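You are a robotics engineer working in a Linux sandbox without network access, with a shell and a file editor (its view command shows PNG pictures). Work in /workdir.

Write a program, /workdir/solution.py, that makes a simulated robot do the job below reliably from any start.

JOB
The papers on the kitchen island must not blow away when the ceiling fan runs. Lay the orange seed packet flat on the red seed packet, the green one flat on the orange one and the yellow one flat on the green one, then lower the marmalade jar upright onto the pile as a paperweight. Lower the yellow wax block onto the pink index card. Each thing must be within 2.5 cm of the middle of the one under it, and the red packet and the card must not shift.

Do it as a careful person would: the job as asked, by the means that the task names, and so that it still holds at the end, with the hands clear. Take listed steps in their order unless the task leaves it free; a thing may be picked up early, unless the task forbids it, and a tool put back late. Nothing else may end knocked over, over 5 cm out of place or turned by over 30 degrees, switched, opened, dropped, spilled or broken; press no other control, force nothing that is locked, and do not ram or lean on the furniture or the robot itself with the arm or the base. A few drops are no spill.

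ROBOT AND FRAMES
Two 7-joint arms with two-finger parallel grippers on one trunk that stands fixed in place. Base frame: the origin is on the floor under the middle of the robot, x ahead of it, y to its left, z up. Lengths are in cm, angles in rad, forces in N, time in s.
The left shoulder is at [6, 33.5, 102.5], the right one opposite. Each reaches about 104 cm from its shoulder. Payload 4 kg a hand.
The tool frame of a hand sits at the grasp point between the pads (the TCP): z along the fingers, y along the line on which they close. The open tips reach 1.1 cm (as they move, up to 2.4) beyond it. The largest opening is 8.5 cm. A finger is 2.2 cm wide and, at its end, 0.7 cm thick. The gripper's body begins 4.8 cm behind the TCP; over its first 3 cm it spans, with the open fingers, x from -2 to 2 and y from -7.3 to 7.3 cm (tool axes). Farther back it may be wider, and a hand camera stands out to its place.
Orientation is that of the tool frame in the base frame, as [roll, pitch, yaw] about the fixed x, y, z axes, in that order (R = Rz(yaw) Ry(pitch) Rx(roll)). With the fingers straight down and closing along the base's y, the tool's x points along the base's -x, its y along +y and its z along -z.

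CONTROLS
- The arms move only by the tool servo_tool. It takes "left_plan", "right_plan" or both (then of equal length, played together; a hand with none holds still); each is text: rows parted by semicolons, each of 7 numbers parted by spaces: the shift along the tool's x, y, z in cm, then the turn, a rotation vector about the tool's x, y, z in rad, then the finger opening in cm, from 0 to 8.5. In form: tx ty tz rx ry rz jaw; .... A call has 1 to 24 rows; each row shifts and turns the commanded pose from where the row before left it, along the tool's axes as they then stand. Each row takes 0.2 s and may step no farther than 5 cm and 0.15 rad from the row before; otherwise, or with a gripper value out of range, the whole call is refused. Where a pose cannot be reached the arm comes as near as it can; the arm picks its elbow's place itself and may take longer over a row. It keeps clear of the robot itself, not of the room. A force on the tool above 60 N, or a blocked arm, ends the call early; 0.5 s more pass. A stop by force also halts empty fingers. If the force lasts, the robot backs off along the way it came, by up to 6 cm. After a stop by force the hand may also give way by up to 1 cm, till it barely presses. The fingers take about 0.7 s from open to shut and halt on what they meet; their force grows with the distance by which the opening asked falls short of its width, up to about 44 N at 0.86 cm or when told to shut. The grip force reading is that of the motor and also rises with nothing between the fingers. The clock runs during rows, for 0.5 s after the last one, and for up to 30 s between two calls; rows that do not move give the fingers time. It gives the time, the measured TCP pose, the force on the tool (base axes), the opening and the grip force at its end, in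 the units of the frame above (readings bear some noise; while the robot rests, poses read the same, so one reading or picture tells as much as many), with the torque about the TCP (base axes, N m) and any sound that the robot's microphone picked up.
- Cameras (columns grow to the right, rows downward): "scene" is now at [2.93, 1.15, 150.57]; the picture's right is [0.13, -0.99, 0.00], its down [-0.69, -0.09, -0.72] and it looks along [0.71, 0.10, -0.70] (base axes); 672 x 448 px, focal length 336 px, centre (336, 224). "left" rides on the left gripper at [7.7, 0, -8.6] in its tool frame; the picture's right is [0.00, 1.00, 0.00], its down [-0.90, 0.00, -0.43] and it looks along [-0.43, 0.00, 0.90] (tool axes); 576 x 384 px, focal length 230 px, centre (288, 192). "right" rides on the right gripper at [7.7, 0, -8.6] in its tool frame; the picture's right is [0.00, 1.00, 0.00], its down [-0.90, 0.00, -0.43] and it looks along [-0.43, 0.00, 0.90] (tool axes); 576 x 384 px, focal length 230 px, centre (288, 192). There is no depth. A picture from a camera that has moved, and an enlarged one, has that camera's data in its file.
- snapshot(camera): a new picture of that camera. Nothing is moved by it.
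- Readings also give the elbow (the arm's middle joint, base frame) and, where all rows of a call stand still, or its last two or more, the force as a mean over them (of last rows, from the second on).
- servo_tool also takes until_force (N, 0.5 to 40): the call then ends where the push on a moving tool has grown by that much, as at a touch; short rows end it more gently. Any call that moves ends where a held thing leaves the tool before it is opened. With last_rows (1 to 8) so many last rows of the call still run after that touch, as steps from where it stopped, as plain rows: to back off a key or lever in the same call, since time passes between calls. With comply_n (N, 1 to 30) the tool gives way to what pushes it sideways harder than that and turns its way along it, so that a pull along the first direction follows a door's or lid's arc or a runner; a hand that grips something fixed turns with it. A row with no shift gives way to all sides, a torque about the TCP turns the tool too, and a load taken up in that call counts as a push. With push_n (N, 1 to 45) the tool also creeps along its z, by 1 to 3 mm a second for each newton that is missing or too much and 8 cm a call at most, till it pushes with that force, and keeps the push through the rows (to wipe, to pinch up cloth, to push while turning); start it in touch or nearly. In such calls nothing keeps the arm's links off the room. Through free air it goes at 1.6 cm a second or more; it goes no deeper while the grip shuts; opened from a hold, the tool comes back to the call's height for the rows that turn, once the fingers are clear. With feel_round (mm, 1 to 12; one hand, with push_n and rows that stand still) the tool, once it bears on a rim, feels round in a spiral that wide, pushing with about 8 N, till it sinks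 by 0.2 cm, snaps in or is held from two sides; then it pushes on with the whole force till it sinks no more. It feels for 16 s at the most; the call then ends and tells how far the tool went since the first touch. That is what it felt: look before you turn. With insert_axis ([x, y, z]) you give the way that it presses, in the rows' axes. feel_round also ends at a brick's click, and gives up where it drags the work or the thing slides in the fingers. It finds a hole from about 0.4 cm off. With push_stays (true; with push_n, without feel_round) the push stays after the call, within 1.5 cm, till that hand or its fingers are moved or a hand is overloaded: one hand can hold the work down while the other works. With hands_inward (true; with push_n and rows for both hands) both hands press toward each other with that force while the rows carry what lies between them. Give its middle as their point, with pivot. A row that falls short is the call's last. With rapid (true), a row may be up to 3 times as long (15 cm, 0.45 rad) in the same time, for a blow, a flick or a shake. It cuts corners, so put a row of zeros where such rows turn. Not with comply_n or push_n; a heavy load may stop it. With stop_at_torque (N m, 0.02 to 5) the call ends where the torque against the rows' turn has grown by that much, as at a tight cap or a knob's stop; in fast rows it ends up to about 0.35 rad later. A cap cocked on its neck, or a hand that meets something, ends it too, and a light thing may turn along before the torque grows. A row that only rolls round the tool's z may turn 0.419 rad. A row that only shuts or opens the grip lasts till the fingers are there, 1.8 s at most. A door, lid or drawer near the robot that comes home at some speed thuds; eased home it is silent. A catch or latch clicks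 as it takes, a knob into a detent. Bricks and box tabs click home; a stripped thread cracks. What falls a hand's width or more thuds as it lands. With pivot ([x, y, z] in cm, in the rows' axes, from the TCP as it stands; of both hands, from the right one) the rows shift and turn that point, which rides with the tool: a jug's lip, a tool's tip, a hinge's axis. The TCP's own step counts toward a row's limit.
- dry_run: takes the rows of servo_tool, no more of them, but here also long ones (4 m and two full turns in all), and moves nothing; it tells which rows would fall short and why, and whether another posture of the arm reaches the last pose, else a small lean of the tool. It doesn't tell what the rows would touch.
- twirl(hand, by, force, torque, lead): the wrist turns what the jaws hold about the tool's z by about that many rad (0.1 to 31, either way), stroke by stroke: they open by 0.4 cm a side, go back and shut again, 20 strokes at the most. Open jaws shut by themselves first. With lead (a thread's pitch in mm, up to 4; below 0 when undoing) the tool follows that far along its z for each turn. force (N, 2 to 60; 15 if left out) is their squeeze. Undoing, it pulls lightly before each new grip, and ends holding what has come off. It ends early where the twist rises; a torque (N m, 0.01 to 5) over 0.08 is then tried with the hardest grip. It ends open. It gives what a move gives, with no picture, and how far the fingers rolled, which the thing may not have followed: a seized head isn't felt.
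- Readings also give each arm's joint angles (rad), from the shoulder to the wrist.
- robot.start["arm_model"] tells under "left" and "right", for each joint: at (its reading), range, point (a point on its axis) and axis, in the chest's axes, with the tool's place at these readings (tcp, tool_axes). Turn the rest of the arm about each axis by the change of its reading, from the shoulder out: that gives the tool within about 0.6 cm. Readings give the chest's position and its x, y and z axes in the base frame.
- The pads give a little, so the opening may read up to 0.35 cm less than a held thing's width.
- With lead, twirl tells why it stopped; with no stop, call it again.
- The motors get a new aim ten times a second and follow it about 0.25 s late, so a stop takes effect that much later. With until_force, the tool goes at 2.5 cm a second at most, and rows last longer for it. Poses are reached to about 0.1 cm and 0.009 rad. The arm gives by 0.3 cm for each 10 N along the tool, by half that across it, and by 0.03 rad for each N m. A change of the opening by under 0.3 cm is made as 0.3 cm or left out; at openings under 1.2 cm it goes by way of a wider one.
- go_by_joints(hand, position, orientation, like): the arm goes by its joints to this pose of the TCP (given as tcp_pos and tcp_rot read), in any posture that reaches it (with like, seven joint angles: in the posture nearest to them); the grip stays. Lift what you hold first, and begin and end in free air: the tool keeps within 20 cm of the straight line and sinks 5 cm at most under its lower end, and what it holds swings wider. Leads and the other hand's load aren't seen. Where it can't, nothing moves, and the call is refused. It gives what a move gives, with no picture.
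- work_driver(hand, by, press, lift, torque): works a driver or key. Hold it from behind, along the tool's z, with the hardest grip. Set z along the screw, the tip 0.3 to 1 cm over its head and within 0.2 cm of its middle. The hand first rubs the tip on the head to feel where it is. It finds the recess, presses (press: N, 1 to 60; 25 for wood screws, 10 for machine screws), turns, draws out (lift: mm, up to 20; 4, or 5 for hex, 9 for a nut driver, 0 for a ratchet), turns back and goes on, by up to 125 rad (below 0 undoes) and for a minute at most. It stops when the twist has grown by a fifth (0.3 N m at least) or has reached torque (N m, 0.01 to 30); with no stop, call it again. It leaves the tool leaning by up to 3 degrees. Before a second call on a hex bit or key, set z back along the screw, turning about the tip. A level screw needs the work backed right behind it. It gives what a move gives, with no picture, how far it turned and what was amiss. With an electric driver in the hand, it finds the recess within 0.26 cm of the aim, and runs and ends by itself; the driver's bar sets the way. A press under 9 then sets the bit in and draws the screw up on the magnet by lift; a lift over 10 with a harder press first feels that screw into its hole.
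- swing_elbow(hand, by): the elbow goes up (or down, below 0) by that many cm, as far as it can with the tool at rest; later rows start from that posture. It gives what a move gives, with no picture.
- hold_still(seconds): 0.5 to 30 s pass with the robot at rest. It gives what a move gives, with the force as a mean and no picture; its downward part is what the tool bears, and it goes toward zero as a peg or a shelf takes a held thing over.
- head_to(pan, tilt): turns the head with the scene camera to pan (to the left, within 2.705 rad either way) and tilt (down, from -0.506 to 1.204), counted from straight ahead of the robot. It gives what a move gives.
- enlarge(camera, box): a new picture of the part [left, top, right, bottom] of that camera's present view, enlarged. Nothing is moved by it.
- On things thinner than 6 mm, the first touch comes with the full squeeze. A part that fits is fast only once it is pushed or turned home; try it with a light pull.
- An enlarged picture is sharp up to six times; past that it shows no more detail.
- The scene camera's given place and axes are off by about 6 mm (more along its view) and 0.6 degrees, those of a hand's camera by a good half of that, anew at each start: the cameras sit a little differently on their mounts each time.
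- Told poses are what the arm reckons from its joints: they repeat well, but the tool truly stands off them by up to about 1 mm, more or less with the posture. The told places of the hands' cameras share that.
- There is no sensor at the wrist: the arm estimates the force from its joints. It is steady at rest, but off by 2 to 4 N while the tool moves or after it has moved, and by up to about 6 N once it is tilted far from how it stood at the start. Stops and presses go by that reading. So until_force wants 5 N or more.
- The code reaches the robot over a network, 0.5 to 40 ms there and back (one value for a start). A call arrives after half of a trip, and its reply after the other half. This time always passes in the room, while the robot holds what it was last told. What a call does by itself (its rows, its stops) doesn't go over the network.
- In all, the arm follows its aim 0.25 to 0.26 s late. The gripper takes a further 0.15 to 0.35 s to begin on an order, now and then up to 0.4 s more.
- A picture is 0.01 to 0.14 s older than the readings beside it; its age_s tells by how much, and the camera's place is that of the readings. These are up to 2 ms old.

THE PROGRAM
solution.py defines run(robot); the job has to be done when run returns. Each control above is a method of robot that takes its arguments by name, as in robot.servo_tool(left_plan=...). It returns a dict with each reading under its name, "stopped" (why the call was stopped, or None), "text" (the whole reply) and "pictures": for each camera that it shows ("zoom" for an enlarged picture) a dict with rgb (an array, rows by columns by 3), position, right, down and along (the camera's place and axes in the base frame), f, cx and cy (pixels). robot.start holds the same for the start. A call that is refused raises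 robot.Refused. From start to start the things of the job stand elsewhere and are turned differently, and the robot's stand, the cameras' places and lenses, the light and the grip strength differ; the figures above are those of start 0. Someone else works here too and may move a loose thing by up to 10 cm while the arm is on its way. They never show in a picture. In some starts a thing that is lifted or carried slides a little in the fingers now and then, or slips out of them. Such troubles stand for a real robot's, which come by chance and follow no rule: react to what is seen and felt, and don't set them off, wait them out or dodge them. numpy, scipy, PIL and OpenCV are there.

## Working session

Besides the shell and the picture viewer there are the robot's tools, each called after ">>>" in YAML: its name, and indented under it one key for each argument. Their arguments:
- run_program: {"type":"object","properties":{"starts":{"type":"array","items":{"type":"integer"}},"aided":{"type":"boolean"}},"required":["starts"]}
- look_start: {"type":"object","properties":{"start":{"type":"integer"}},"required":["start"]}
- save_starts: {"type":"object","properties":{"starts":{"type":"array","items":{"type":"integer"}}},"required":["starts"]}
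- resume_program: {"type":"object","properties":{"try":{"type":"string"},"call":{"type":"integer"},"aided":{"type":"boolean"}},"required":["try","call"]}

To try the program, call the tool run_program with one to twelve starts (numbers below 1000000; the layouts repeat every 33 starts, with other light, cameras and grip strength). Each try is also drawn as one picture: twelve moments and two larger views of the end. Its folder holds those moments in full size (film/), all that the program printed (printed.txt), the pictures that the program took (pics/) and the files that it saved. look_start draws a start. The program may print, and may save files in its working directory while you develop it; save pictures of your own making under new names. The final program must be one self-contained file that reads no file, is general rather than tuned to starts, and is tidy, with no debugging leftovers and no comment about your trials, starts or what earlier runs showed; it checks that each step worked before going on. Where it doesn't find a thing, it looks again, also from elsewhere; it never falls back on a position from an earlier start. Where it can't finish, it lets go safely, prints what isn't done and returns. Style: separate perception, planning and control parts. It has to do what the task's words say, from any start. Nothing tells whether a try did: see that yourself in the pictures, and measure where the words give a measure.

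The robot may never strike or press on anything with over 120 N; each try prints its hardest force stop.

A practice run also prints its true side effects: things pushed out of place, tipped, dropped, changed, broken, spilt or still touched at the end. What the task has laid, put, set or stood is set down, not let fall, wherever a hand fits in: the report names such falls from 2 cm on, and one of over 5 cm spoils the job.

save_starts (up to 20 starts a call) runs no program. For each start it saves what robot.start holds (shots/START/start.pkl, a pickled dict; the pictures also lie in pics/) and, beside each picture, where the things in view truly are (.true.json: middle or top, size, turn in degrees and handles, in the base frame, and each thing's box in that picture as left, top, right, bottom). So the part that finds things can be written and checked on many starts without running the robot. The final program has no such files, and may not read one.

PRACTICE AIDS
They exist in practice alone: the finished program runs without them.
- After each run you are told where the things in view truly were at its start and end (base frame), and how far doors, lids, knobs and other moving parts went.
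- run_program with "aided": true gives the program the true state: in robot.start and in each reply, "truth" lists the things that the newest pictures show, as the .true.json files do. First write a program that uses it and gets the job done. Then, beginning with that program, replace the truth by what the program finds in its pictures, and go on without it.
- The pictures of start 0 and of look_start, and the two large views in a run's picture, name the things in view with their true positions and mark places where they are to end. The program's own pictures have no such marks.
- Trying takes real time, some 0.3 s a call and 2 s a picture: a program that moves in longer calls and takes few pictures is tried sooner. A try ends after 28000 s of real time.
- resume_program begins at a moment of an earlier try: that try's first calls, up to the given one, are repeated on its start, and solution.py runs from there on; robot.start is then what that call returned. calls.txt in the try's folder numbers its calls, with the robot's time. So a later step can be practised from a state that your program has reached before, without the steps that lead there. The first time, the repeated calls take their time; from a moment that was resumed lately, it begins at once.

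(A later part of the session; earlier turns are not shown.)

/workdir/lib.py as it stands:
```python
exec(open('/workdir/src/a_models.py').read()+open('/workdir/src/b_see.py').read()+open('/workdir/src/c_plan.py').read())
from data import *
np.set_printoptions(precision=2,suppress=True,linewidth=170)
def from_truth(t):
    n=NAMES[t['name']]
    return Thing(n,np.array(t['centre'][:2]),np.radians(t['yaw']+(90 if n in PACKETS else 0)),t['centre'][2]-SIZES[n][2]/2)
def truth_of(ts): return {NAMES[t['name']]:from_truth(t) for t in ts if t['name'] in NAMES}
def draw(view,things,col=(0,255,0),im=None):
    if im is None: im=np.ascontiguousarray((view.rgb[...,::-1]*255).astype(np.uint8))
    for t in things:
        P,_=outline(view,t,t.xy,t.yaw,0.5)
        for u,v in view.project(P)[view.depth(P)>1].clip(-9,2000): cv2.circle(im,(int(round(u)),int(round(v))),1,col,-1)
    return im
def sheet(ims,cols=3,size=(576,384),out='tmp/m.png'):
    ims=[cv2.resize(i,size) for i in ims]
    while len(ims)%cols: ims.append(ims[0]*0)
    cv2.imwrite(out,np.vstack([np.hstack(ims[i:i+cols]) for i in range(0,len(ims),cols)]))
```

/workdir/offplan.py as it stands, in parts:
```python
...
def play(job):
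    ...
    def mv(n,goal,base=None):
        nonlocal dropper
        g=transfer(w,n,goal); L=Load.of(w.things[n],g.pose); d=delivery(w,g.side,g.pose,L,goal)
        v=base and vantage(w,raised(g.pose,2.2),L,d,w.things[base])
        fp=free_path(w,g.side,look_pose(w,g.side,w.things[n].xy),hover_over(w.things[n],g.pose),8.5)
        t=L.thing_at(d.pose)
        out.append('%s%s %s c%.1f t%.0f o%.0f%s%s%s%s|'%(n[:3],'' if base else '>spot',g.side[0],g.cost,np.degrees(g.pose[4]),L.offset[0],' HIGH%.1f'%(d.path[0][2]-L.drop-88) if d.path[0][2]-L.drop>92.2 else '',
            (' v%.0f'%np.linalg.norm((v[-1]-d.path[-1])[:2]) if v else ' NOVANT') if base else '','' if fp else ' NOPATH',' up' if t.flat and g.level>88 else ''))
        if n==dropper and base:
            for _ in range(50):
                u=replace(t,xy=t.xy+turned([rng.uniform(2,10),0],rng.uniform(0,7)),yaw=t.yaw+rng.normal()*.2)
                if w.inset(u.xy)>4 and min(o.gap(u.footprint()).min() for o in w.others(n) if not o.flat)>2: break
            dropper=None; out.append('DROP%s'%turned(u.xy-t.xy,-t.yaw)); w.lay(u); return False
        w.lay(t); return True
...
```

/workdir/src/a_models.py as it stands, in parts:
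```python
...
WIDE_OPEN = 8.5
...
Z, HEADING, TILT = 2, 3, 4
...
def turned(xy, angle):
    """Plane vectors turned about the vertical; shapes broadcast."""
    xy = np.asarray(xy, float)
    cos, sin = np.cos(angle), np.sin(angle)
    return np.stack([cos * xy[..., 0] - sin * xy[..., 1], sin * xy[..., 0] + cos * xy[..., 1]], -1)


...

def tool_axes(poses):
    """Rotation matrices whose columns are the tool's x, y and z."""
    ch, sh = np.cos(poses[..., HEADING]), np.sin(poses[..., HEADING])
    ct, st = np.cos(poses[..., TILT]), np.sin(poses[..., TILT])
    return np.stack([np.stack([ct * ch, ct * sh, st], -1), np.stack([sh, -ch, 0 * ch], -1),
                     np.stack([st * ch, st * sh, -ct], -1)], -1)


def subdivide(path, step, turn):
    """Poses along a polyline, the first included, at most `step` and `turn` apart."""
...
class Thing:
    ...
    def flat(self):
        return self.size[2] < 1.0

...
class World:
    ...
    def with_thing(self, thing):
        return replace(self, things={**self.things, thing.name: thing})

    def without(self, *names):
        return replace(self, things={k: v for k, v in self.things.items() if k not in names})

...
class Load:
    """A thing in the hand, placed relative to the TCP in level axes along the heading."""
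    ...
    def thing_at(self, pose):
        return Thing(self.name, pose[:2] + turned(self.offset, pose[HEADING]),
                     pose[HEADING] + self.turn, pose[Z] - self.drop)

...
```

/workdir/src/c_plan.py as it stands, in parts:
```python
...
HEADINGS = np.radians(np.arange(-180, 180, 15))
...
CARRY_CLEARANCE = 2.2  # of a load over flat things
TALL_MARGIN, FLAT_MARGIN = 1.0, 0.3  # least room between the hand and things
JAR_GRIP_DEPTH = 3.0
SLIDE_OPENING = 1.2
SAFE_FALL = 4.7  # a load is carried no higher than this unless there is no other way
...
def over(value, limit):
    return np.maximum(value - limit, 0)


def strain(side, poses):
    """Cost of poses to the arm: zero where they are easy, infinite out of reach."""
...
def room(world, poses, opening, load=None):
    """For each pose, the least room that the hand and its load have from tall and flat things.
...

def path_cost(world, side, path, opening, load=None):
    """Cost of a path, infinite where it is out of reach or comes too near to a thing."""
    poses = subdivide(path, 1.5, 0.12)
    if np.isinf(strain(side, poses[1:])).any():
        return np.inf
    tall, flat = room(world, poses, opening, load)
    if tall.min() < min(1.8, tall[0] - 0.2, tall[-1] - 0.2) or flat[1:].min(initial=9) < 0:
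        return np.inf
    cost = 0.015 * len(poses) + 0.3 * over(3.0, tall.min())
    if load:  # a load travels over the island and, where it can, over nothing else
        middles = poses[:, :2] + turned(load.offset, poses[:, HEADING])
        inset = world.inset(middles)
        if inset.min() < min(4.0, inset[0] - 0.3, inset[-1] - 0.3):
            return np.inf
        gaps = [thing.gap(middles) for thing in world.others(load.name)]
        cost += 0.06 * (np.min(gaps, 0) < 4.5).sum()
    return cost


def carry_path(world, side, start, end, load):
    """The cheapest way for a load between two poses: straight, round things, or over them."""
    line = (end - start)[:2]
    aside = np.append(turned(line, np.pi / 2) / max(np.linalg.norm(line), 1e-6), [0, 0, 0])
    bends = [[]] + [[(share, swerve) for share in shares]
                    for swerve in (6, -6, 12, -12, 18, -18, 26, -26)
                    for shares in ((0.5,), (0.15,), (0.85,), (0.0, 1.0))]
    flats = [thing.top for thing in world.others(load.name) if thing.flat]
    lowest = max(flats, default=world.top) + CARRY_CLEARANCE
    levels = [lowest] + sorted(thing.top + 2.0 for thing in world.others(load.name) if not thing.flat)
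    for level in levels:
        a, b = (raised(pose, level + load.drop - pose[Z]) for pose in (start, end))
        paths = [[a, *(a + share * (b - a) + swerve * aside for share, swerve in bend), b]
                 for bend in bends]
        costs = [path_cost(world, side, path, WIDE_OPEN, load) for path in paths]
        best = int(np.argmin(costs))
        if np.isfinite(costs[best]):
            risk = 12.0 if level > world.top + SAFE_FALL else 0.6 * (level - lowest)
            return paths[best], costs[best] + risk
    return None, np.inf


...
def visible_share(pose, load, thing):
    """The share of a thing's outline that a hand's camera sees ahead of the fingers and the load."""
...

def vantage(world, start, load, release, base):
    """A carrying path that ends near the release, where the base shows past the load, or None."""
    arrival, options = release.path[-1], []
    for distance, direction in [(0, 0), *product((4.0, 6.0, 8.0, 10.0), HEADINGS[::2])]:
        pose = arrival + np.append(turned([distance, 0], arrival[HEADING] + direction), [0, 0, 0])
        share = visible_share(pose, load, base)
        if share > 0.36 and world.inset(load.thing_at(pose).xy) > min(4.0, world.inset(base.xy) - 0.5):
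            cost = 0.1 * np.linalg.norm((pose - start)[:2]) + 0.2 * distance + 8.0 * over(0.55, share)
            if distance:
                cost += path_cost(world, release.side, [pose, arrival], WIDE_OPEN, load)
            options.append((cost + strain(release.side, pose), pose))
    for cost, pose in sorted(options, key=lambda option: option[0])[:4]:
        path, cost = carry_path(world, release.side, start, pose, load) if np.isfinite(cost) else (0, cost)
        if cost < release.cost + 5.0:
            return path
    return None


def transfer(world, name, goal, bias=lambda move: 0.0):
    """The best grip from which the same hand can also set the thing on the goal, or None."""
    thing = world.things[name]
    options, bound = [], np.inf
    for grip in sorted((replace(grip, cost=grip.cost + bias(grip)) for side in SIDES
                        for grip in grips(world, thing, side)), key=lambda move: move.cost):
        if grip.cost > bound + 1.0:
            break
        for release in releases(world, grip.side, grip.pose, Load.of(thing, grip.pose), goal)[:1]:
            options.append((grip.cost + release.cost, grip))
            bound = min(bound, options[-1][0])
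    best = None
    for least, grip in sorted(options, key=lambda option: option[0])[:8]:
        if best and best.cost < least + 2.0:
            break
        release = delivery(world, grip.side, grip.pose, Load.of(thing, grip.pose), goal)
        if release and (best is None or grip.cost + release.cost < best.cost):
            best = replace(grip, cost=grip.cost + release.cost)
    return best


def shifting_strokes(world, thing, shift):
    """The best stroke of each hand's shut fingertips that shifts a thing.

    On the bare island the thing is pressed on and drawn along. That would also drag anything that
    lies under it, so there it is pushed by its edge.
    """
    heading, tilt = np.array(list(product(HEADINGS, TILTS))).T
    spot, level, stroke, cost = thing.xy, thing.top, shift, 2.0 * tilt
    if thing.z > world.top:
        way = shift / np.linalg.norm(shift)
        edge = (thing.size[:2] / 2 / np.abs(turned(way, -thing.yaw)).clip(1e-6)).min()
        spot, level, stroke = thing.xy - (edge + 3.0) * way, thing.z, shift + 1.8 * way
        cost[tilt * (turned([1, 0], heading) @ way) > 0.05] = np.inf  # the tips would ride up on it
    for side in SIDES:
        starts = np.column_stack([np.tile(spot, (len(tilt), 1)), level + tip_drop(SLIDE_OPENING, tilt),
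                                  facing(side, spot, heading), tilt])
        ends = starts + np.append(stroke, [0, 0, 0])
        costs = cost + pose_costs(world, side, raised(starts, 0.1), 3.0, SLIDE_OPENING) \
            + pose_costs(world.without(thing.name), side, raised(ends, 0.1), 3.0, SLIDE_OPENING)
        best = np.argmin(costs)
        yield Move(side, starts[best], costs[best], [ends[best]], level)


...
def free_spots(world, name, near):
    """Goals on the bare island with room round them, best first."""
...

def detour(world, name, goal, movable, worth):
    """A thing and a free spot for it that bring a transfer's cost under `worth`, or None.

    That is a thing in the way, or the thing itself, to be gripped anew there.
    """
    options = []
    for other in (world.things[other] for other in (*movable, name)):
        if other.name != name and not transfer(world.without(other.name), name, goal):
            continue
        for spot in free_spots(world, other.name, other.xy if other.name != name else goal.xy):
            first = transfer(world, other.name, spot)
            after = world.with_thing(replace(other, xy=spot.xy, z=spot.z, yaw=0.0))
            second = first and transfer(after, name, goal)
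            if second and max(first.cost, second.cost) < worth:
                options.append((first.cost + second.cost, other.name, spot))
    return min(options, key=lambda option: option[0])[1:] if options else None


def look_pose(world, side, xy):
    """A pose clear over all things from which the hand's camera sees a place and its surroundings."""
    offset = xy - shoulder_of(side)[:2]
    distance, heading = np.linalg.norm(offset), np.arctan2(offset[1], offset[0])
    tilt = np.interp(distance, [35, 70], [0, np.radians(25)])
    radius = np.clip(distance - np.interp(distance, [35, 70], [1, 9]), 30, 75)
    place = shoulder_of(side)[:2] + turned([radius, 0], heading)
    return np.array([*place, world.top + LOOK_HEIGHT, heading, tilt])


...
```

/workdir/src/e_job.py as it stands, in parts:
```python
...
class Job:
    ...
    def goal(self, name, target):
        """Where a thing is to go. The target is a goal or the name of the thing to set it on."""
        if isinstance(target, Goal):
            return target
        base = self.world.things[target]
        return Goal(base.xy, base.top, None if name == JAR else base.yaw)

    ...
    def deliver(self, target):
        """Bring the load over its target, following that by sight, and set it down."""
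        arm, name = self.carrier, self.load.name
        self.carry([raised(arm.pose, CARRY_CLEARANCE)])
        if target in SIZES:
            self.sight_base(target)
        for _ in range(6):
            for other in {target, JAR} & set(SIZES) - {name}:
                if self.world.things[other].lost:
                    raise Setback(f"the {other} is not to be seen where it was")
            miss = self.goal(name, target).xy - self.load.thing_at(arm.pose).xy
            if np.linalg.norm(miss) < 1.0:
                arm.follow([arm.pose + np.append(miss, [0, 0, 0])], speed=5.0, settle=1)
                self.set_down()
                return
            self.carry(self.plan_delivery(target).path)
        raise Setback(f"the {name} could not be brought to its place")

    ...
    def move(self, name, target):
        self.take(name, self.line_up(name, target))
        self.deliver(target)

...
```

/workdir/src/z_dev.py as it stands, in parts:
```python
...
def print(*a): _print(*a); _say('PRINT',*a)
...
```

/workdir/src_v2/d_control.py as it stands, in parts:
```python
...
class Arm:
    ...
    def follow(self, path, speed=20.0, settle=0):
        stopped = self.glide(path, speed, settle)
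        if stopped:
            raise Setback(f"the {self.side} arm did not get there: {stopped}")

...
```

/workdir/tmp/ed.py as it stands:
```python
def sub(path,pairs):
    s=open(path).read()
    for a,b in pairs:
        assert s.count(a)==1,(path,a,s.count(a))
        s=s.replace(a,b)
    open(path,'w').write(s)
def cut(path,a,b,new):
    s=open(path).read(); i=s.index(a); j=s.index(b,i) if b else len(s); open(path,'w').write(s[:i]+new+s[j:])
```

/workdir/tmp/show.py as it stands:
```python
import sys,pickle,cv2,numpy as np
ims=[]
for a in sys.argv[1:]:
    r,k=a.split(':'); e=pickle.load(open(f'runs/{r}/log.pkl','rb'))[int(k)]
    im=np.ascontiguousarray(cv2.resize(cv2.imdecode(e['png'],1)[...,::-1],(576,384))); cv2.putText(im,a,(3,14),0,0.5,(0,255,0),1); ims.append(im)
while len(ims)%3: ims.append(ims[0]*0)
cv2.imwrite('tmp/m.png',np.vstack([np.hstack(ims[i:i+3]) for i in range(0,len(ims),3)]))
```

>>> run_program:
  starts: [101,114,121,124,127,102]

```text
start 101: the program ran to its end; ended at 258 s after 183 calls; force stops 0; side effects: none; picture: runs/014_start101/film.png
truly, at the start (base frame, cm): carrot seed packet middle [56.4, 32.8, 88.2], turned -90.0 degrees; tomato seed packet middle [59.7, 41.0, 88.2], turned 87.0 degrees; bean seed packet middle [78.3, 34.7, 88.2], turned -90.0 degrees; corn seed packet middle [66.2, 9.4, 88.2], turned -90.0 degrees; marmalade jar middle [86.2, 14.2, 92.7], turned -93.0 degrees; beeswax block middle [80.8, -3.2, 89.3], turned -162.0 degrees; batch card middle [55.0, 18.8, 88.1], turned 18.0 degrees
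truly, at the end (base frame, cm): carrot seed packet middle [59.9, 40.9, 88.6], turned -92.0 degrees; tomato seed packet middle [59.8, 41.0, 88.2], turned 88.0 degrees; bean seed packet middle [59.8, 40.8, 89.0], turned -92.0 degrees; corn seed packet middle [59.5, 40.8, 89.4], turned -92.0 degrees; marmalade jar middle [59.4, 40.7, 94.3], turned -89.0 degrees; beeswax block middle [54.9, 18.7, 89.5], turned -162.0 degrees; batch card middle [55.0, 18.8, 88.1], turned 18.0 degrees
Setback: the orange packet slipped out of the fingers

start 114: the program ran to its end; ended at 250 s after 173 calls; force stops 0; side effects: none; picture: runs/014_start114/film.png
truly, at the start (base frame, cm): carrot seed packet middle [55.4, 23.3, 88.2], turned -90.0 degrees; tomato seed packet middle [57.4, 6.6, 88.2], turned 48.0 degrees; bean seed packet middle [70.7, 15.9, 88.2], turned -90.0 degrees; corn seed packet middle [78.4, -27.8, 88.2], turned -90.0 degrees; marmalade jar middle [67.4, -5.9, 92.7], turned 92.0 degrees; beeswax block middle [54.2, -18.0, 89.3], turned -109.0 degrees; batch card middle [51.9, -31.1, 88.1], turned 144.0 degrees
truly, at the end (base frame, cm): carrot seed packet middle [57.5, 6.7, 88.6], turned -132.0 degrees; tomato seed packet middle [57.4, 6.6, 88.2], turned 48.0 degrees; bean seed packet middle [57.0, 6.5, 89.0], turned -134.0 degrees; corn seed packet middle [56.6, 6.6, 89.4], turned -134.0 degrees; marmalade jar middle [56.9, 6.7, 94.3], turned 98.0 degrees; beeswax block middle [52.0, -31.1, 89.5], turned 144.0 degrees; batch card middle [51.9, -31.1, 88.1], turned 144.0 degrees
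Setback: the orange packet slipped out of the fingers

start 121: the program ran to its end; ended at 258 s after 173 calls; force stops 0; side effects: none; picture: runs/014_start121/film.png
truly, at the start (base frame, cm): carrot seed packet middle [62.6, 27.1, 88.2], turned -90.0 degrees; tomato seed packet middle [58.6, 12.1, 88.2], turned -64.0 degrees; bean seed packet middle [91.0, 29.2, 88.2], turned -90.0 degrees; corn seed packet middle [83.5, -24.3, 88.2], turned -90.0 degrees; marmalade jar middle [88.4, 2.3, 92.7], turned 34.0 degrees; beeswax block middle [69.5, -30.1, 89.3], turned 60.0 degrees; batch card middle [60.5, -12.3, 88.1], turned -105.0 degrees
truly, at the end (base frame, cm): carrot seed packet middle [58.6, 12.1, 88.6], turned -64.0 degrees; tomato seed packet middle [58.7, 12.1, 88.2], turned -64.0 degrees; bean seed packet middle [58.5, 12.3, 89.0], turned -64.0 degrees; corn seed packet middle [58.4, 12.2, 89.4], turned -64.0 degrees; marmalade jar middle [58.4, 12.1, 94.3], turned 38.0 degrees; beeswax block middle [60.4, -12.3, 89.5], turned 75.0 degrees; batch card middle [60.5, -12.3, 88.1], turned -105.0 degrees

start 124: the program ran to its end; ended at 235 s after 159 calls; force stops 0; side effects: none; picture: runs/014_start124/film.png
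truly, at the start (base frame, cm): carrot seed packet middle [43.3, 29.9, 88.2], turned -90.0 degrees; tomato seed packet middle [35.6, 8.5, 88.2], turned 91.0 degrees; bean seed packet middle [54.8, 12.0, 88.2], turned -90.0 degrees; corn seed packet middle [37.5, -3.8, 88.2], turned -90.0 degrees; marmalade jar middle [41.9, 19.2, 92.7], turned 77.0 degrees; beeswax block middle [49.5, -31.3, 89.3], turned -57.0 degrees; batch card middle [30.8, -26.9, 88.1], turned 87.0 degrees
truly, at the end (base frame, cm): carrot seed packet middle [35.6, 8.4, 88.6], turned -135.0 degrees; tomato seed packet middle [35.6, 8.5, 88.2], turned 91.0 degrees; bean seed packet middle [35.5, 8.4, 89.0], turned -135.0 degrees; corn seed packet middle [35.3, 8.5, 89.4], turned -136.0 degrees; marmalade jar middle [35.7, 8.5, 94.3], turned 32.0 degrees; beeswax block middle [30.8, -26.9, 89.5], turned -93.0 degrees; batch card middle [30.8, -26.9, 88.1], turned 87.0 degrees

start 127: the program ran to its end; ended at 290 s after 186 calls; force stops 0; side effects: none; picture: runs/014_start127/film.png
truly, at the start (base frame, cm): carrot seed packet middle [71.6, 41.8, 88.2], turned -90.0 degrees; tomato seed packet middle [68.3, 13.7, 88.2], turned 97.0 degrees; bean seed packet middle [89.4, 41.7, 88.2], turned -90.0 degrees; corn seed packet middle [82.6, -21.8, 88.2], turned -90.0 degrees; marmalade jar middle [85.8, 32.6, 92.7], turned 94.0 degrees; beeswax block middle [60.4, -12.2, 89.3], turned -110.0 degrees; batch card middle [54.8, 4.7, 88.1], turned -64.0 degrees
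truly, at the end (base frame, cm): carrot seed packet middle [68.1, 13.6, 88.6], turned -83.0 degrees; tomato seed packet middle [68.4, 13.6, 88.2], turned 97.0 degrees; bean seed packet middle [67.9, 13.6, 89.0], turned -84.0 degrees; corn seed packet middle [67.9, 13.6, 89.4], turned -84.0 degrees; marmalade jar middle [68.0, 13.6, 94.3], turned 94.0 degrees; beeswax block middle [54.9, 4.7, 89.5], turned -65.0 degrees; batch card middle [54.8, 4.7, 88.1], turned -64.0 degrees

start 102: the program ran to its end; ended at 248 s after 160 calls; force stops 0; side effects: none; picture: runs/014_start102/film.png
truly, at the start (base frame, cm): carrot seed packet middle [60.8, 19.8, 88.2], turned -90.0 degrees; tomato seed packet middle [79.3, 24.9, 88.2], turned -20.0 degrees; bean seed packet middle [74.7, 40.3, 88.2], turned -90.0 degrees; corn seed packet middle [68.5, -24.7, 88.2], turned -90.0 degrees; marmalade jar middle [75.1, 6.2, 92.7], turned 111.0 degrees; beeswax block middle [83.2, -20.8, 89.3], turned -101.0 degrees; batch card middle [54.7, -13.5, 88.1], turned 26.0 degrees
truly, at the end (base frame, cm): carrot seed packet middle [79.3, 24.7, 88.6], turned -61.0 degrees; tomato seed packet middle [79.4, 24.9, 88.2], turned -20.0 degrees; bean seed packet middle [79.0, 24.6, 89.0], turned -61.0 degrees; corn seed packet middle [78.8, 24.8, 89.4], turned -62.0 degrees; marmalade jar middle [78.8, 24.6, 94.3], turned 111.0 degrees; beeswax block middle [54.7, -13.6, 89.5], turned -117.0 degrees; batch card middle [54.7, -13.5, 88.1], turned 26.0 degrees
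```

```bash
cd /workdir; grep -H "MOVED\|LOST\|DETOUR\|SLID\|PRINT\|VANTAGE\|cpu" runs/014_*/trace.txt | sed 's/runs.014_start//; s/.trace.txt//' | cut -c1-220 | grep -v survey
```

```text
101:  42.7 look #8 l mar(0.1) wax(0.3) ind*(0.3) red*(0.1) ora*(0.1) MOVED 6.8 [62.35 29.53] z0.1 gre(0.3) yel(0.4)
101:  54.6 VANTAGE [-3.46 -2.  ] share 0.54
101:  56.7 PRINT Setback: the orange packet slipped out of the fingers
101:  72.5 VANTAGE [  0. -10.] share 0.36
101: 102.0 VANTAGE [-3.46 -2.  ] share 0.50
101: 133.5 VANTAGE [-3.46 -2.  ] share 0.54
101: 163.2 VANTAGE [-6.93 -4.  ] share 0.54
101: 227.8 VANTAGE [-3.46 -2.  ] share 0.50
101: 258.3 cpu 10 pics 44
102:  70.1 VANTAGE [-6. -0.] share 0.55
102: 101.6 VANTAGE [-3.46  2.  ] share 0.50
102: 134.7 VANTAGE [-5.2  3. ] share 0.51
102: 167.2 VANTAGE [-4.  0.] share 0.57
102: 217.5 VANTAGE [-5.2 -3. ] share 0.56
102: 248.4 cpu 12 pics 40
114:  61.9 VANTAGE [-3.46  2.  ] share 0.57
114:  64.8 PRINT Setback: the orange packet slipped out of the fingers
114:  68.0 look #12 l mar(0.1) wax*(0.3) ind(0.2) red*(0.3) gre*(0.3) yel(0.3) ora*(0.2) MOVED 2.6 [53.92 11.86] z0.5
114:  80.9 VANTAGE [-2.    3.46] share 0.36
114: 110.8 VANTAGE [-3.46  2.  ] share 0.51
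114: 148.9 VANTAGE [-2.   -3.46] share 0.45
114: 181.9 VANTAGE [-2.   -3.46] share 0.58
114: 224.9 VANTAGE [-2.    3.46] share 0.56
114: 250.3 cpu 14 pics 44
121:  34.2 look #10 l wax*(0.6) ind*(0.2) red*(0.2) ora(0.4) gre*(0.3) yel*(0.3) mar*(0.2) MOVED 99.0 [88.33  2.34] z0.0
121:  77.8 VANTAGE [-3.46  2.  ] share 0.54
121:  98.8 look #21 l wax(0.2) ind(0.4) red(0.1) gre*(0.2) MOVED 6.2 [88.69 35.  ] z-0.0 yel(0.4) mar(0.2) ora(0.2)
121: 110.6 VANTAGE [-3.46  2.  ] share 0.46
121: 150.3 VANTAGE [-5.2 -3. ] share 0.58
121: 183.2 VANTAGE [-5.   -8.66] share 0.39
121: 234.4 VANTAGE [-2.   -3.46] share 0.56
121: 257.6 cpu 10 pics 46
124:  68.7 VANTAGE [-5.2  3. ] share 0.54
124:  87.0 look #15 l mar*(0.3) MOVED 4.7 [38.   21.77] z0.0 wax(0.3) ind(0.3) red*(0.2) gre*(0.4) yel*(0.2) ora*(0.2)
124: 101.1 VANTAGE [-3.46 -2.  ] share 0.54
124: 131.0 VANTAGE [-3.46 -2.  ] share 0.50
124: 159.2 VANTAGE [0. 0.] share 0.51
124: 197.3 VANTAGE [-3.46  2.  ] share 0.53
124: 234.9 cpu 11 pics 42
127:  68.3 VANTAGE [-3.46  2.  ] share 0.57
127:  86.1 DETOUR ('marmalade jar', Goal(xy=array([87.07, 26.89]), z=np.float64(87.9710769327837), yaw=None))
127: 119.4 look #21 l wax(0.3) ind(0.3) red(0.1) gre*(0.3) MOVED 7.0 [82.35 41.1 ] z-0.0 yel(0.2) ora(0.2) mar(0.2)
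127: 131.7 VANTAGE [-3.46  2.  ] share 0.50
127: 169.4 VANTAGE [-5.2 -3. ] share 0.55
127: 208.0 VANTAGE [-6.93  4.  ] share 0.57
127: 265.8 VANTAGE [-2.    3.46] share 0.56
127: 290.3 cpu 13 pics 46
```

View /workdir/runs/014_start124/film.png

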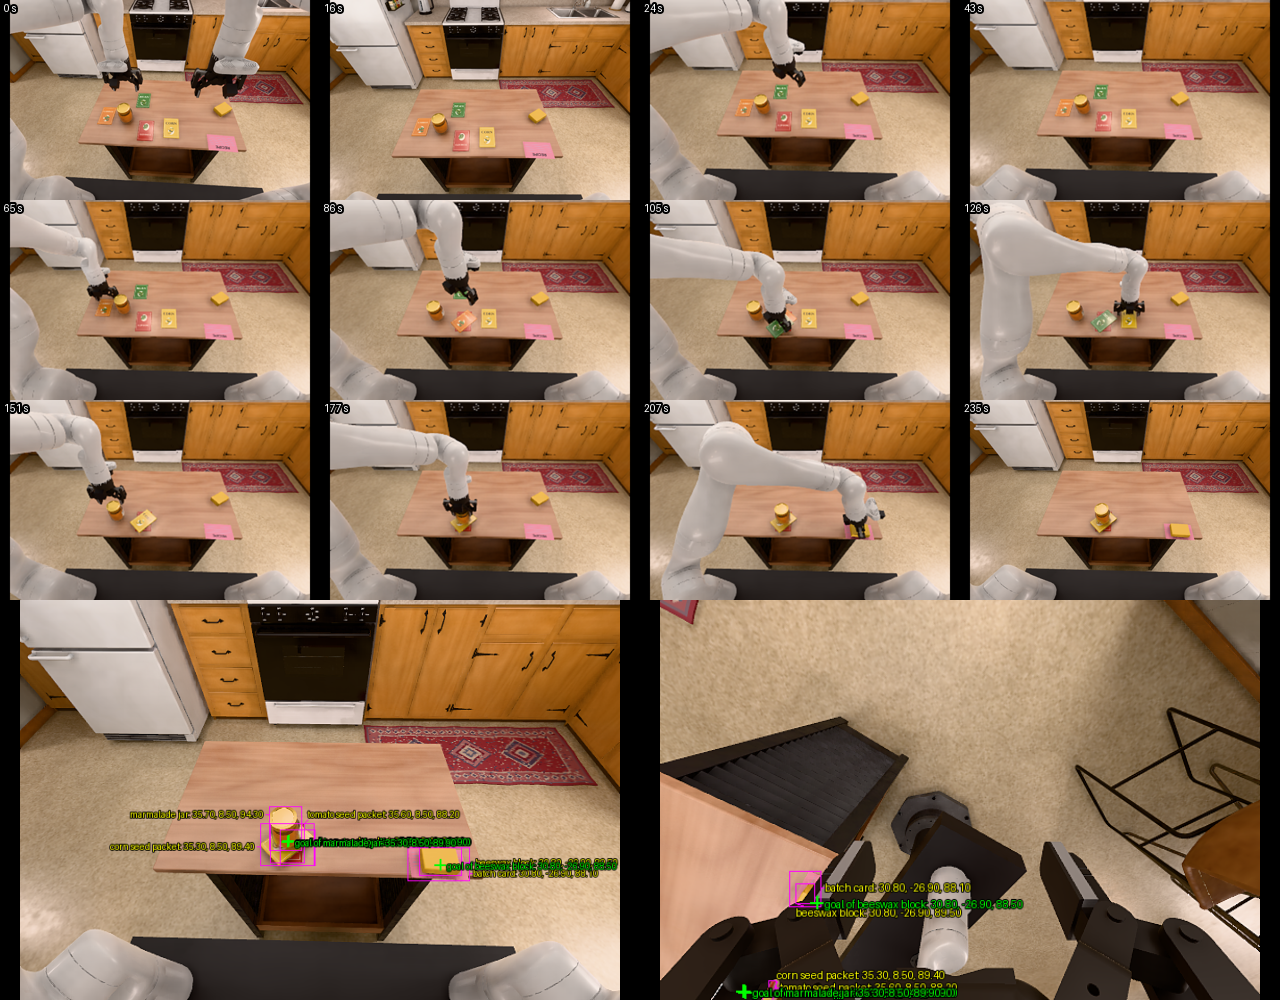

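```bash
cd /workdir; sed -n 1,60p runs/014_start124/trace.txt | cut -c1-200; ls runs/014_start124 runs/014_start124/film
```

```text
   7.5 jump l (24.00 66.00 24.00 h57 t0) err [-0.03  0.   -0.01] F [-0.7, 1.4, -0.9] w 8.50 g 0
  15.4 jump r (24.00 -66.00 24.00 h-57 t0) err [ 0.03 -0.07  0.06] F [-0.6, -0.2, -1.4] w 8.50 g 0
  17.7 survey #3 mar(2.8) MOVED 99.0 [42.34 19.51] z0.0 wax(2.9) MOVED 99.0 [ 49.92 -30.86] z0.0 ind(2.4) MOVED 99.0 [ 31.38 -26.46] z0.0 red(2.2) MOVED 99.0 [36.08  8.81] z0.0 ora(2.6) MOVED 99.0 [43
  23.8 jump l (46.21 4.31 18.00 h-36 t15) err [0.01 0.   0.03] F [1.0, 2.0, -0.7] w 8.50 g 0
  23.8 look #4 l mar*(0.7) wax(2.9) ind*(1.2) red*(0.2) ora(2.6) gre*(0.2) yel*(0.2)
  25.5 jump l (40.57 20.19 18.00 h-21 t3) err [-0.02  0.04  0.04] F [-0.1, -0.4, -0.5] w 8.50 g 0
  25.5 look #5 l mar*(0.1) wax(2.9) ind(1.2) red*(0.2) ora*(0.2) gre*(0.4) yel*(0.3)
  29.9 jump l (24.00 66.00 24.00 h57 t0) err [-0.07  0.02  0.01] F [-0.7, 0.7, 0.0] w 8.50 g 0
  34.9 jump r (46.09 -2.62 18.00 h38 t15) err [ 0.   -0.03  0.  ] F [-0.2, -1.8, -1.7] w 8.50 g 0
  34.9 look #6 r mar*(0.1) wax*(0.9) ind(1.2) red*(0.3) ora(0.2) gre*(0.2) yel*(0.2)
  37.4 jump r (46.87 -31.04 18.00 h3 t6) err [-0.04 -0.07  0.01] F [0.2, -1.1, -3.3] w 8.50 g 0
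  37.4 look #7 r mar(0.1) wax*(0.2) ind*(0.6) red*(0.3) ora(0.2) gre(0.2) yel*(0.4)
  38.9 jump r (34.98 -25.76 18.00 h15 t0) err [-0.02  0.01  0.07] F [-1.3, -1.0, -1.3] w 8.50 g 0
  38.9 look #8 r mar(0.1) wax*(0.3) ind*(0.3) red(0.3) ora(0.2) gre(0.2) yel*(0.3)
  43.0 jump r (24.00 -66.00 24.00 h-57 t0) err [-0.04 -0.03  0.05] F [1.4, -0.8, -3.1] w 8.50 g 0
  46.4 jump l (55.00 31.48 18.00 h-2 t14) err [-0.   -0.02  0.  ] F [-1.0, 0.2, -1.5] w 8.50 g 0
  46.4 look #9 l mar(0.1) wax(0.3) ind(0.3) red(0.3) ora*(0.2) gre*(0.3) yel*(0.3)
  47.9 glide 1 l (60.46 31.25 3.30 h-2 t15) err [ 0.   -0.01  0.  ] F [0.4, -1.3, 0.0] w 8.50 g 0 
  53.3 feel_down True low -1.70 l (60.40 31.19 1.33 h-2 t15) err [0. 0. 0.] F [0.3, -0.3, 0.4] w 8.50 g 0
  54.2 glide 1 l (60.40 31.19 3.83 h-2 t15) err [-0.01  0.07 -0.07] F [-0.4, -0.5, -1.4] w 8.50 g 0 
  54.2 feel_top 88.03
  54.2 ADVANCE orange packet | ora 22.84 z0.0 | [43.4  29.98] [35.77  8.45]
  55.7 glide 1 l (54.96 31.42 18.03 h-2 t14) err [-0.03  0.06 -0.04] F [-0.7, 0.8, 0.0] w 8.50 g 0 
  57.0 jump l (41.82 30.13 18.03 h-5 t2) err [-0.05  0.01 -0.02] F [-0.9, 0.4, -0.1] w 8.50 g 0
  57.0 look #10 l mar*(0.2) wax(0.3) ind(0.3) red*(0.3) ora*(0.2) gre*(0.4) yel*(0.3)
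  59.1 glide 2 l (48.16 29.96 3.38 h-0 t0) err [-0.01  0.   -0.  ] F [-1.3, 0.1, 0.5] w 8.50 g 0 
  59.1 look #11 l mar(0.2) wax(0.3) ind(0.3) red(0.3) ora*(0.1) gre(0.4) yel(0.3)
  59.1 can_follow True 
  59.1 line_up orange packet (48.23 29.91 1.18 h0 t0) cost 5.4 level 0.0
  60.3 glide 1 l (48.23 29.91 3.38 h0 t0) err [-0.    0.05  0.03] F [-1.0, 0.4, 0.7] w 8.50 g 0 
  65.9 feel_down True low 0.58 l (48.22 29.93 1.08 h0 t0) err [0. 0. 0.] F [-1.0, -0.4, 0.5] w 8.50 g 0
  67.8 set_jaws 6.8 l (48.22 29.93 1.08 h0 t0) err [ 0.09 -0.01  0.38] F [-0.9, -0.1, 7.8] w 7.49 g 27
  68.7 glide 1 l (48.22 29.93 3.28 h0 t0) err [ 0.   -0.04 -0.01] F [-1.1, 0.5, -1.6] w 7.49 g 27 
  68.7 look #12 l mar(0.2) wax(0.3) ind(0.3) red(0.3) ora*(0.3) gre(0.4) yel(0.3)
  68.7 check_load orange packet off [-4.96 -0.03] turn 0 drop 1.43
  68.7 VANTAGE [-5.2  3. ] share 0.54
  74.3 glide 4 l (37.75 10.76 4.06 h-45 t0) err [-0.07  0.01 -0.06] F [-0.6, 0.3, -0.2] w 7.49 g 27 
  74.3 look #13 l mar(0.2) wax(0.3) ind(0.3) red*(0.2) ora*(0.4) gre*(0.4) yel*(0.4)
  74.3 check_load orange packet off [-4.93 -0.07] turn 0 drop 1.43
  75.8 glide 2 l (39.16 4.97 4.06 h-45 t0) err [ 0.02 -0.03 -0.08] F [-0.8, 0.4, 0.2] w 7.49 g 27 
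  75.8 look #14 l mar(0.2) wax(0.3) ind(0.3) red(0.2) ora*(0.3) gre*(0.4) yel*(0.1)
  75.8 check_load orange packet off [-4.9  -0.05] turn 0 drop 1.43
  76.8 glide 1 l (39.11 4.98 4.06 h-45 t0) err [ 0.06 -0.02 -0.06] F [-0.9, 0.5, 0.1] w 7.49 g 28 
  81.4 feel_down True low 1.06 l (39.14 4.94 1.86 h-45 t0) err [0. 0. 0.] F [-0.9, 1.0, -0.2] w 7.49 g 27
  82.2 glide 1 l (39.14 4.94 1.98 h-45 t0) err [ 0.   -0.02 -0.02] F [-0.4, 0.7, -1.5] w 7.49 g 27 
  84.1 set_jaws 8.5 l (39.14 4.94 1.98 h-45 t0) err [ 0.   -0.03 -0.02] F [-0.4, 0.6, -1.4] w 8.47 g 0
  85.0 glide 1 l (39.14 4.94 3.78 h-45 t0) err [-0.04 -0.01 -0.04] F [-0.7, -0.5, -1.3] w 8.47 g 0 
  86.3 glide 1 l (36.87 6.90 18.03 h-41 t6) err [-0.07  0.03 -0.05] F [0.6, -0.8, -0.4] w 8.47 g 0 
  87.0 glide 1 l (34.19 9.62 18.03 h-40 t3) err [-0.04  0.01  0.05] F [-1.0, -1.0, 0.4] w 8.47 g 0 
  87.0 look #15 l mar*(0.3) MOVED 4.7 [38.   21.77] z0.0 wax(0.3) ind(0.3) red*(0.2) gre*(0.4) yel*(0.2) ora*(0.2)
  87.0 ADVANCE green packet | ora 0.03 z0.4 gre 19.54 z0.0 | [54.8 12. ] [35.59  8.41]
  89.1 jump l (50.05 14.09 18.03 h-24 t13) err [ 0.01  0.02 -0.  ] F [-0.3, 0.9, -0.4] w 8.47 g 0
  89.1 look #16 l mar*(0.3) wax(0.3) ind(0.3) red(0.2) gre*(0.2) yel*(0.3) ora*(0.4)
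  91.2 glide 1 l (54.83 12.04 3.38 h0 t0) err [-0.02 -0.01 -0.07] F [0.0, 0.6, 1.2] w 8.47 g 0 
  91.2 look #17 l mar(0.3) wax(0.3) ind(0.3) red(0.2) gre*(0.1) yel(0.3) ora(0.4)
  91.2 can_follow True 
  91.2 line_up green packet (54.99 12.04 1.18 h0 t0) cost 0.9 level 0.0
  92.4 glide 1 l (54.99 12.04 3.38 h0 t0) err [ 0.02 -0.01 -0.  ] F [-0.2, -0.3, 0.1] w 8.47 g 0 
  98.3 feel_down True low 0.58 l (54.99 12.05 1.06 h0 t0) err [0. 0. 0.] F [-1.0, -0.3, 1.1] w 8.50 g 1
 100.2 set_jaws 6.8 l (54.99 12.05 1.06 h0 t0) err [0.13 0.02 0.4 ] F [-1.0, 0.7, 5.9] w 7.49 g 27
runs/014_start124:
calls.txt
film
film.png
log.pkl
pics
printed.txt
solution.py
trace.txt

runs/014_start124/film:
00_0s.png
01_16s.png
02_24s.png
03_43s.png
04_65s.png
05_86s.png
06_105s.png
07_126s.png
08_151s.png
09_177s.png
10_207s.png
11_235s.png
```

```bash
cd /workdir; cat > tmp/chk.py <<'E'
import sys; sys.path.insert(0,'.')
from lib import *
import glob
for d in sorted(sum([glob.glob(a) for a in sys.argv[1:]],[])):
  L=pickle.load(open(f'{d}/log.pkl','rb'))
  for k,e in enumerate(L):
    if not e['loads']: continue
    w=World(e['world']['top'],e['world']['corners'],{m:Thing(m,b['xy'],b['yaw'],b['z']) for m,b in e['world']['things'].items()})
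    for s,l in e['loads'].items():
        t,f=room(w,e['pose'][s][None],8.5,Load(**l))
        if t[0]<1.8: print(d,k,l['name'],e['pose'][s],t,f)
E
python3 tmp/chk.py 'runs/014*'; python3 tmp/show.py 014_start124:12 014_start124:13 014_start124:14
```

```text
runs/014_start124 13 orange packet [37.75 10.76 92.06 -0.79  0.  ] [-1.62] [inf]
```

View /workdir/tmp/m.png

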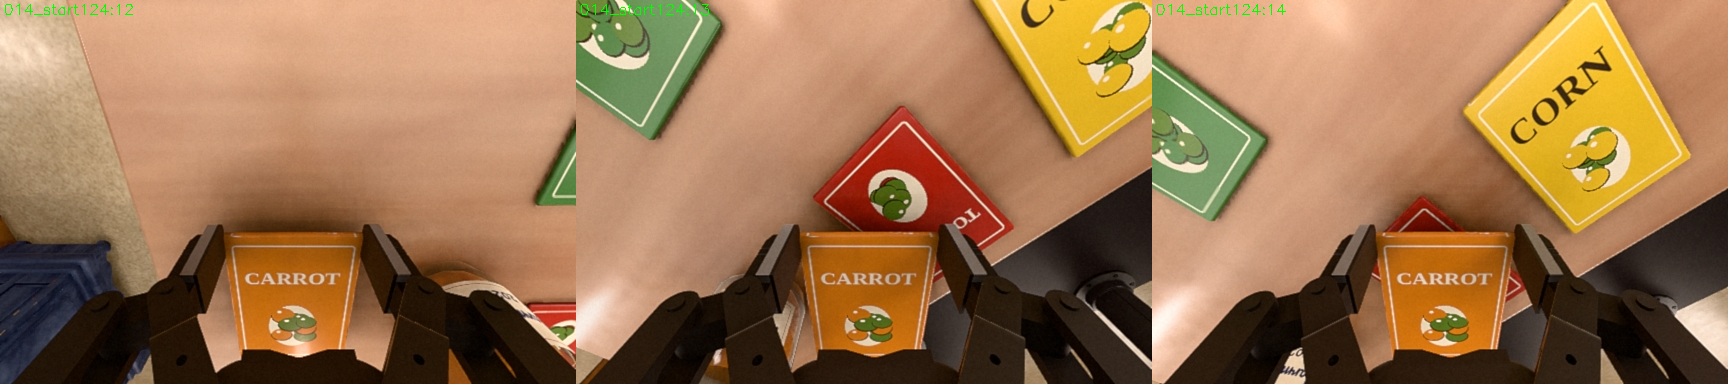

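```bash
cd /workdir; cat > tmp/e1.py <<'E'
from ed import *
sub('/workdir/src/c_plan.py',[
("""    if tall.min() < min(1.8, tall[0] - 0.2, tall[-1] - 0.2) or flat[1:].min(initial=9) < 0:
        return np.inf
""","""    margin = min(PASSING_MARGIN, tall[0] - 0.2, max(tall[-1] - 0.2, 0.1))  # the ends may be tighter
    if tall.min() < margin or flat[1:].min(initial=np.inf) < 0:
        return np.inf
"""),
("""TALL_MARGIN, FLAT_MARGIN = 1.0, 0.3  # least room between the hand and things
""","""TALL_MARGIN, FLAT_MARGIN = 1.0, 0.3  # least room between a hand at work and other things
PASSING_MARGIN = 1.8  # least room between a hand on its way and tall things
"""),
("""    cost = 0.015 * len(poses) + 0.3 * over(3.0, tall.min())
""","""    cost = length_cost(path) + 0.3 * over(3.0, tall.min())
"""),
("""def path_cost(world, side, path, opening, load=None):
""","""def length_cost(path):
    legs = np.diff(path, axis=0)
    shifts, turns = np.linalg.norm(legs[:, :3], axis=1), np.linalg.norm(legs[:, 3:], axis=1)
    return np.maximum(0.01 * shifts, 0.12 * turns).sum()


def path_cost(world, side, path, opening, load=None):
"""),
("""        costs = [path_cost(world, side, path, WIDE_OPEN, load) for path in paths]
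        best = int(np.argmin(costs))
        if np.isfinite(costs[best]):
            risk = 12.0 if level > world.top + SAFE_FALL else 0.6 * (level - lowest)
            return paths[best], costs[best] + risk
    return None, np.inf
""","""        best, least = None, np.inf
        for path in sorted(paths, key=length_cost):
            if length_cost(path) < least:
                cost = path_cost(world, side, path, WIDE_OPEN, load)
                best, least = (path, cost) if cost < least else (best, least)
        if best:
            return best, least + (12.0 if level > world.top + SAFE_FALL else 0.6 * (level - lowest))
    return None, np.inf
"""),
])
cut('/workdir/src/c_plan.py','def vantage(','def transfer(','''def vantage(world, start, load, release, base):
    """A carrying path that ends near the release, where the base shows past the load, or None."""
    side, arrival, options = release.side, release.path[-1], []
    inset = min(4.0, world.inset(base.xy) - 0.5)
    for distance, direction in [(0, 0), *product((4.0, 6.0, 8.0, 10.0), HEADINGS[::2])]:
        pose = shifted(arrival, turned([distance, 0], arrival[HEADING] + direction))
        share = visible_share(pose, load, base)
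        if share < 0.36 or world.inset(load.thing_at(pose).xy) < inset:
            continue
        cost = 0.1 * np.linalg.norm((pose - start)[:2]) + 0.2 * distance + 8.0 * over(0.55, share)
        if distance:
            tall = room(world, pose[None], WIDE_OPEN, load)[0][0]
            cost += strain(side, pose) + over(3.0, tall) if tall > PASSING_MARGIN else np.inf
            cost += path_cost(world, side, [pose, arrival], WIDE_OPEN, load)
        if np.isfinite(cost):
            options.append((cost, pose))
    for _, pose in sorted(options, key=lambda option: option[0])[:4]:
        path, cost = carry_path(world, side, start, pose, load)
        if cost < release.cost + 5.0:
            return path
    return None


''')
cut('/workdir/src/c_plan.py','def detour(','def look_pose(','''def detour(world, name, goal, movable, worth):
    """A thing and a free spot for it that bring a transfer's cost under `worth`, or None.

    That is a thing in the way, or the thing itself, to be gripped anew there.
    """
    def cheap(move):
        return move is not None and move.cost < worth

    best, least = None, np.inf
    for other in (world.things[other] for other in (*movable, name)):
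        if other.name != name and not cheap(transfer(world.without(other.name), name, goal)):
            continue
        for spot in free_spots(world, other.name, other.xy if other.name != name else goal.xy):
            first = transfer(world, other.name, spot)
            after = world.with_thing(replace(other, xy=spot.xy, z=spot.z, yaw=0.0))
            second = transfer(after, name, goal) if cheap(first) else None
            if cheap(second) and first.cost + second.cost < least:
                best, least = (other.name, spot), first.cost + second.cost
            if least < 5.0:
                return best
    return best


''')
sub('/workdir/src/a_models.py',[("""def tool_axes(poses):""","""def shifted(pose, xy):
    return pose + np.append(xy, [0, 0, 0])


def tool_axes(poses):""")])
sub('/workdir/src/c_plan.py',[("ends = starts + np.append(stroke, [0, 0, 0])","ends = shifted(starts, stroke)")])
sub('/workdir/src/e_job.py',[("arm.follow([arm.pose + np.append(miss, [0, 0, 0])], speed=5.0, settle=1)","arm.follow([shifted(arm.pose, miss)], speed=5.0, settle=1)")])
sub('/workdir/offplan.py',[("""        t=L.thing_at(d.pose)
""","""        t=L.thing_at(d.pose)
        for P in [d.path]+([v,[v[-1],d.path[-1]]] if v else []):
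            m=room(w,subdivide(P,.5,.04),8.5,L)[0].min()
            if m<1.5: out.append('TIGHT%.1f'%m)
""")])
E
cd tmp && python3 e1.py && cd .. && ./build.sh dev && time OMP_NUM_THREADS=1 python3 offplan.py plain 1 | cut -c1-230
```

```text
1681 solution.py
0/0 0s ora r c2.1 t35 o0 v6| gre l c2.7 t35 o0 v6| yel r c2.6 t35 o0 v6| mar l c2.8 t40 o0 v8| wax r c1.1 t10 o0 v4|
1/0 0s ora l c3.2 t25 o-3 v6| gre l c1.6 t15 o0 v4| yel r c2.8 t30 o1 v6| mar l c3.1 t45 o0 v10| wax r c1.0 t0 o0 v4|
2/0 0s ora l c2.0 t0 o5 NOVANT| gre l c1.2 t15 o0 v4| yel l c0.8 t0 o0 v4| mar l c2.3 t35 o0 v6| wax r c1.8 t30 o0 v4|
3/0 0s ora l c2.2 t20 o0 v6| gre l c1.5 t20 o0 v4| yel l c4.8 t45 o0 v6| mar l c1.5 t25 o0 v4| wax r c5.6 t35 o0 v4|
4/0 0s ora l c1.1 t0 o0 v4| gre l c2.1 t25 o0 v6| yel l c1.6 t15 o0 v4| mar r c1.5 t25 o0 v6| wax r c5.6 t35 o0 v4|
5/0 0s ora l c0.6 t0 o0 v4| gre l c1.9 t30 o0 v4| TIGHT1.3 TIGHT1.2 yel l c3.3 t15 o0 v4| mar l c1.5 t25 o0 v4| wax r c1.2 t15 o0 v4|
6/0 0s ora l c0.8 t0 o0 v4| gre l c0.7 t0 o0 v4| TIGHT0.8 TIGHT0.8 yel r c6.4 t35 o-5 v6| mar l c1.1 t15 o0 v0| wax r c1.2 t15 o0 v4|
7/0 0s ora l c1.2 t0 o2 v4| gre l c1.0 t0 o0 v4| yel r c1.1 t10 o0 v4| mar l c1.8 t30 o0 v6| wax r c2.4 t25 o0 v4|
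8/0 0s ora l c1.2 t15 o0 v6| gre l c1.2 t15 o0 v6| yel l c2.0 t35 o0 v6| mar l c2.8 t40 o0 v8| wax r c1.2 t15 o0 v4|
9/0 0s ora l c0.7 t0 o0 v4| gre l c5.4 t15 o-5 v6| yel l c1.9 t25 o0 v4| mar l c1.2 t15 o0 v4| wax r c1.5 t10 o0 v4|
10/0 0s ora l c0.8 t0 o0 v4| gre l c1.4 t20 o0 v4| yel r c2.3 t25 o0 v6| mar l c1.7 t30 o0 v6| wax r c2.2 t30 o0 v4|
11/0 0s ora l c2.6 t20 o0 v4| gre l c2.2 t35 o0 v6| yel r c3.1 t35 o1 v6| mar l c2.5 t40 o0 v10| wax r c5.2 t50 o0 v8|
12/0 0s ora l c1.0 t0 o0 v4| gre l c2.1 t25 o0 v6| yel r c4.3 t0 o-5 v6| mar r c0.6 t0 o0 v4| wax r c0.6 t0 o0 v4|
13/0 0s ora l c1.4 t10 o0 v4| gre l c1.9 t25 o0 v6| yel r c3.5 t25 o1 v4| mar r c2.7 t40 o0 v10| wax r c2.0 t10 o0 v4|
14/0 0s ora l c1.0 t0 o0 v4| gre l c0.9 t0 o0 v4| yel l c0.7 t0 o0 v4| mar l c0.6 t0 o-0 v0| wax r c0.7 t0 o0 v4|
15/0 1s ora l c1.1 t0 o1 v4| gre l c1.1 t10 o0 v4| yel r c3.5 t15 o0 HIGH4.6 v6| mar r c1.0 t10 o0 v4| wax r c1.3 t0 o0 v4|
16/0 0s ora l c2.2 t10 o3 v4| gre l c1.2 t0 o0 v4| yel r c3.4 t35 o0 v6| mar l c1.8 t30 o0 v6| wax l c0.7 t0 o0 v4|
17/0 0s ora l c1.1 t10 o0 v4| gre l c1.3 t10 o0 v4| yel r c1.9 t30 o0 v6| mar r c2.4 t35 o0 v10| wax r c1.5 t0 o0 v4|
18/0 0s ora l c1.0 t0 o0 v4| gre l c0.9 t0 o0 v4| yel l c2.6 t30 o0 v4| mar l c1.7 t30 o0 v6| wax r c2.4 t35 o0 v6|
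19/0 0s ora l c0.7 t0 o0 v4| gre r c3.7 t30 o5 v4| yel r c0.7 t0 o0 v4| mar l c1.2 t15 o0 v4| wax r c1.1 t0 o0 v4|
20/0 0s ora l c2.3 t20 o0 v6| gre l c1.2 t10 o0 v4| TIGHT1.4 TIGHT1.4 yel r c2.9 t15 o0 v6| mar l c2.0 t35 o0 v8| wax r c5.6 t45 o0 v6|
21/0 0s ora r c0.5 t0 o0 v4| gre l c1.3 t15 o0 v4| yel r c1.0 t0 o0 v4| mar r c1.4 t20 o0 v4| wax r c0.6 t0 o0 v4|
22/0 0s ora l c0.8 t0 o0 v4| gre l c2.4 t35 o0 v4| yel r c1.8 t25 o0 v10| mar l c3.5 t45 o0 NOVANT| wax r c0.7 t0 o0 v4|
23/0 0s ora l c1.0 t0 o0 v4| gre l c0.9 t0 o0 v4| yel r c2.6 t0 o0 v4| mar r c1.6 t25 o0 v4| wax r c0.8 t0 o0 v4|
24/0 0s ora l c0.5 t0 o0 v4| gre l c1.5 t15 o0 v4| yel l c2.8 t20 o1 v4| mar l c1.0 t10 o0 v0| wax r c1.5 t15 o0 v4|
25/0 3s (16.4) mar>spot l c1.0 t0 o-0| ora l c0.6 t0 o0 v4| gre l c0.7 t0 o0 v4| yel l c0.5 t0 o0 v4| mar r c0.7 t0 o0 v0| wax r c1.3 t0 o0 v4|
26/0 0s ora l c2.3 t0 o1 v4| gre l c1.9 t15 o0 v6| yel r c3.4 t15 o0 v4| mar l c1.1 t15 o0 v4| wax r c0.9 t0 o0 v4|
27/0 0s ora l c1.2 t0 o0 v4| gre l c1.7 t10 o0 v4| yel r c2.4 t25 o0 v4| mar l c2.4 t35 o0 v8| wax l c2.6 t30 o0 v4|
28/0 0s ora l c1.0 t0 o1 v4| (None) mar>spot l c1.3 t35 o0| gre l c2.2 t35 o0 v6| yel r c1.8 t30 o0 v6| mar l c1.9 t35 o0 v8| wax r c0.9 t0 o0 v4|
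29/0 0s ora l c1.3 t0 o0 v4| gre l c2.1 t15 o0 v6| yel r c1.9 t10 o0 v4| mar r c1.3 t20 o0 v4| wax r c1.1 t0 o0 v4|
30/0 0s ora l c3.8 t30 o5 v4| gre r c1.9 t25 o0 v6| yel r c1.2 t0 o0 v4| mar r c1.5 t20 o0 v4| wax r c1.2 t10 o0 v4|
31/0 0s ora l c0.9 t0 o0 v4| gre l c0.9 t0 o0 v4| yel l c2.4 t0 o0 v4| mar l c0.7 t0 o-0 v0| wax l c0.5 t0 o0 v4|
32/0 0s ora l c0.8 t0 o0 v4| gre l c1.7 t0 o2 v4| yel r c1.5 t15 o0 v4| mar l c1.0 t10 o0 v0| wax r c1.6 t0 o0 v0|
real	0m28.840s
user	0m56.156s
sys	0m0.322s
```

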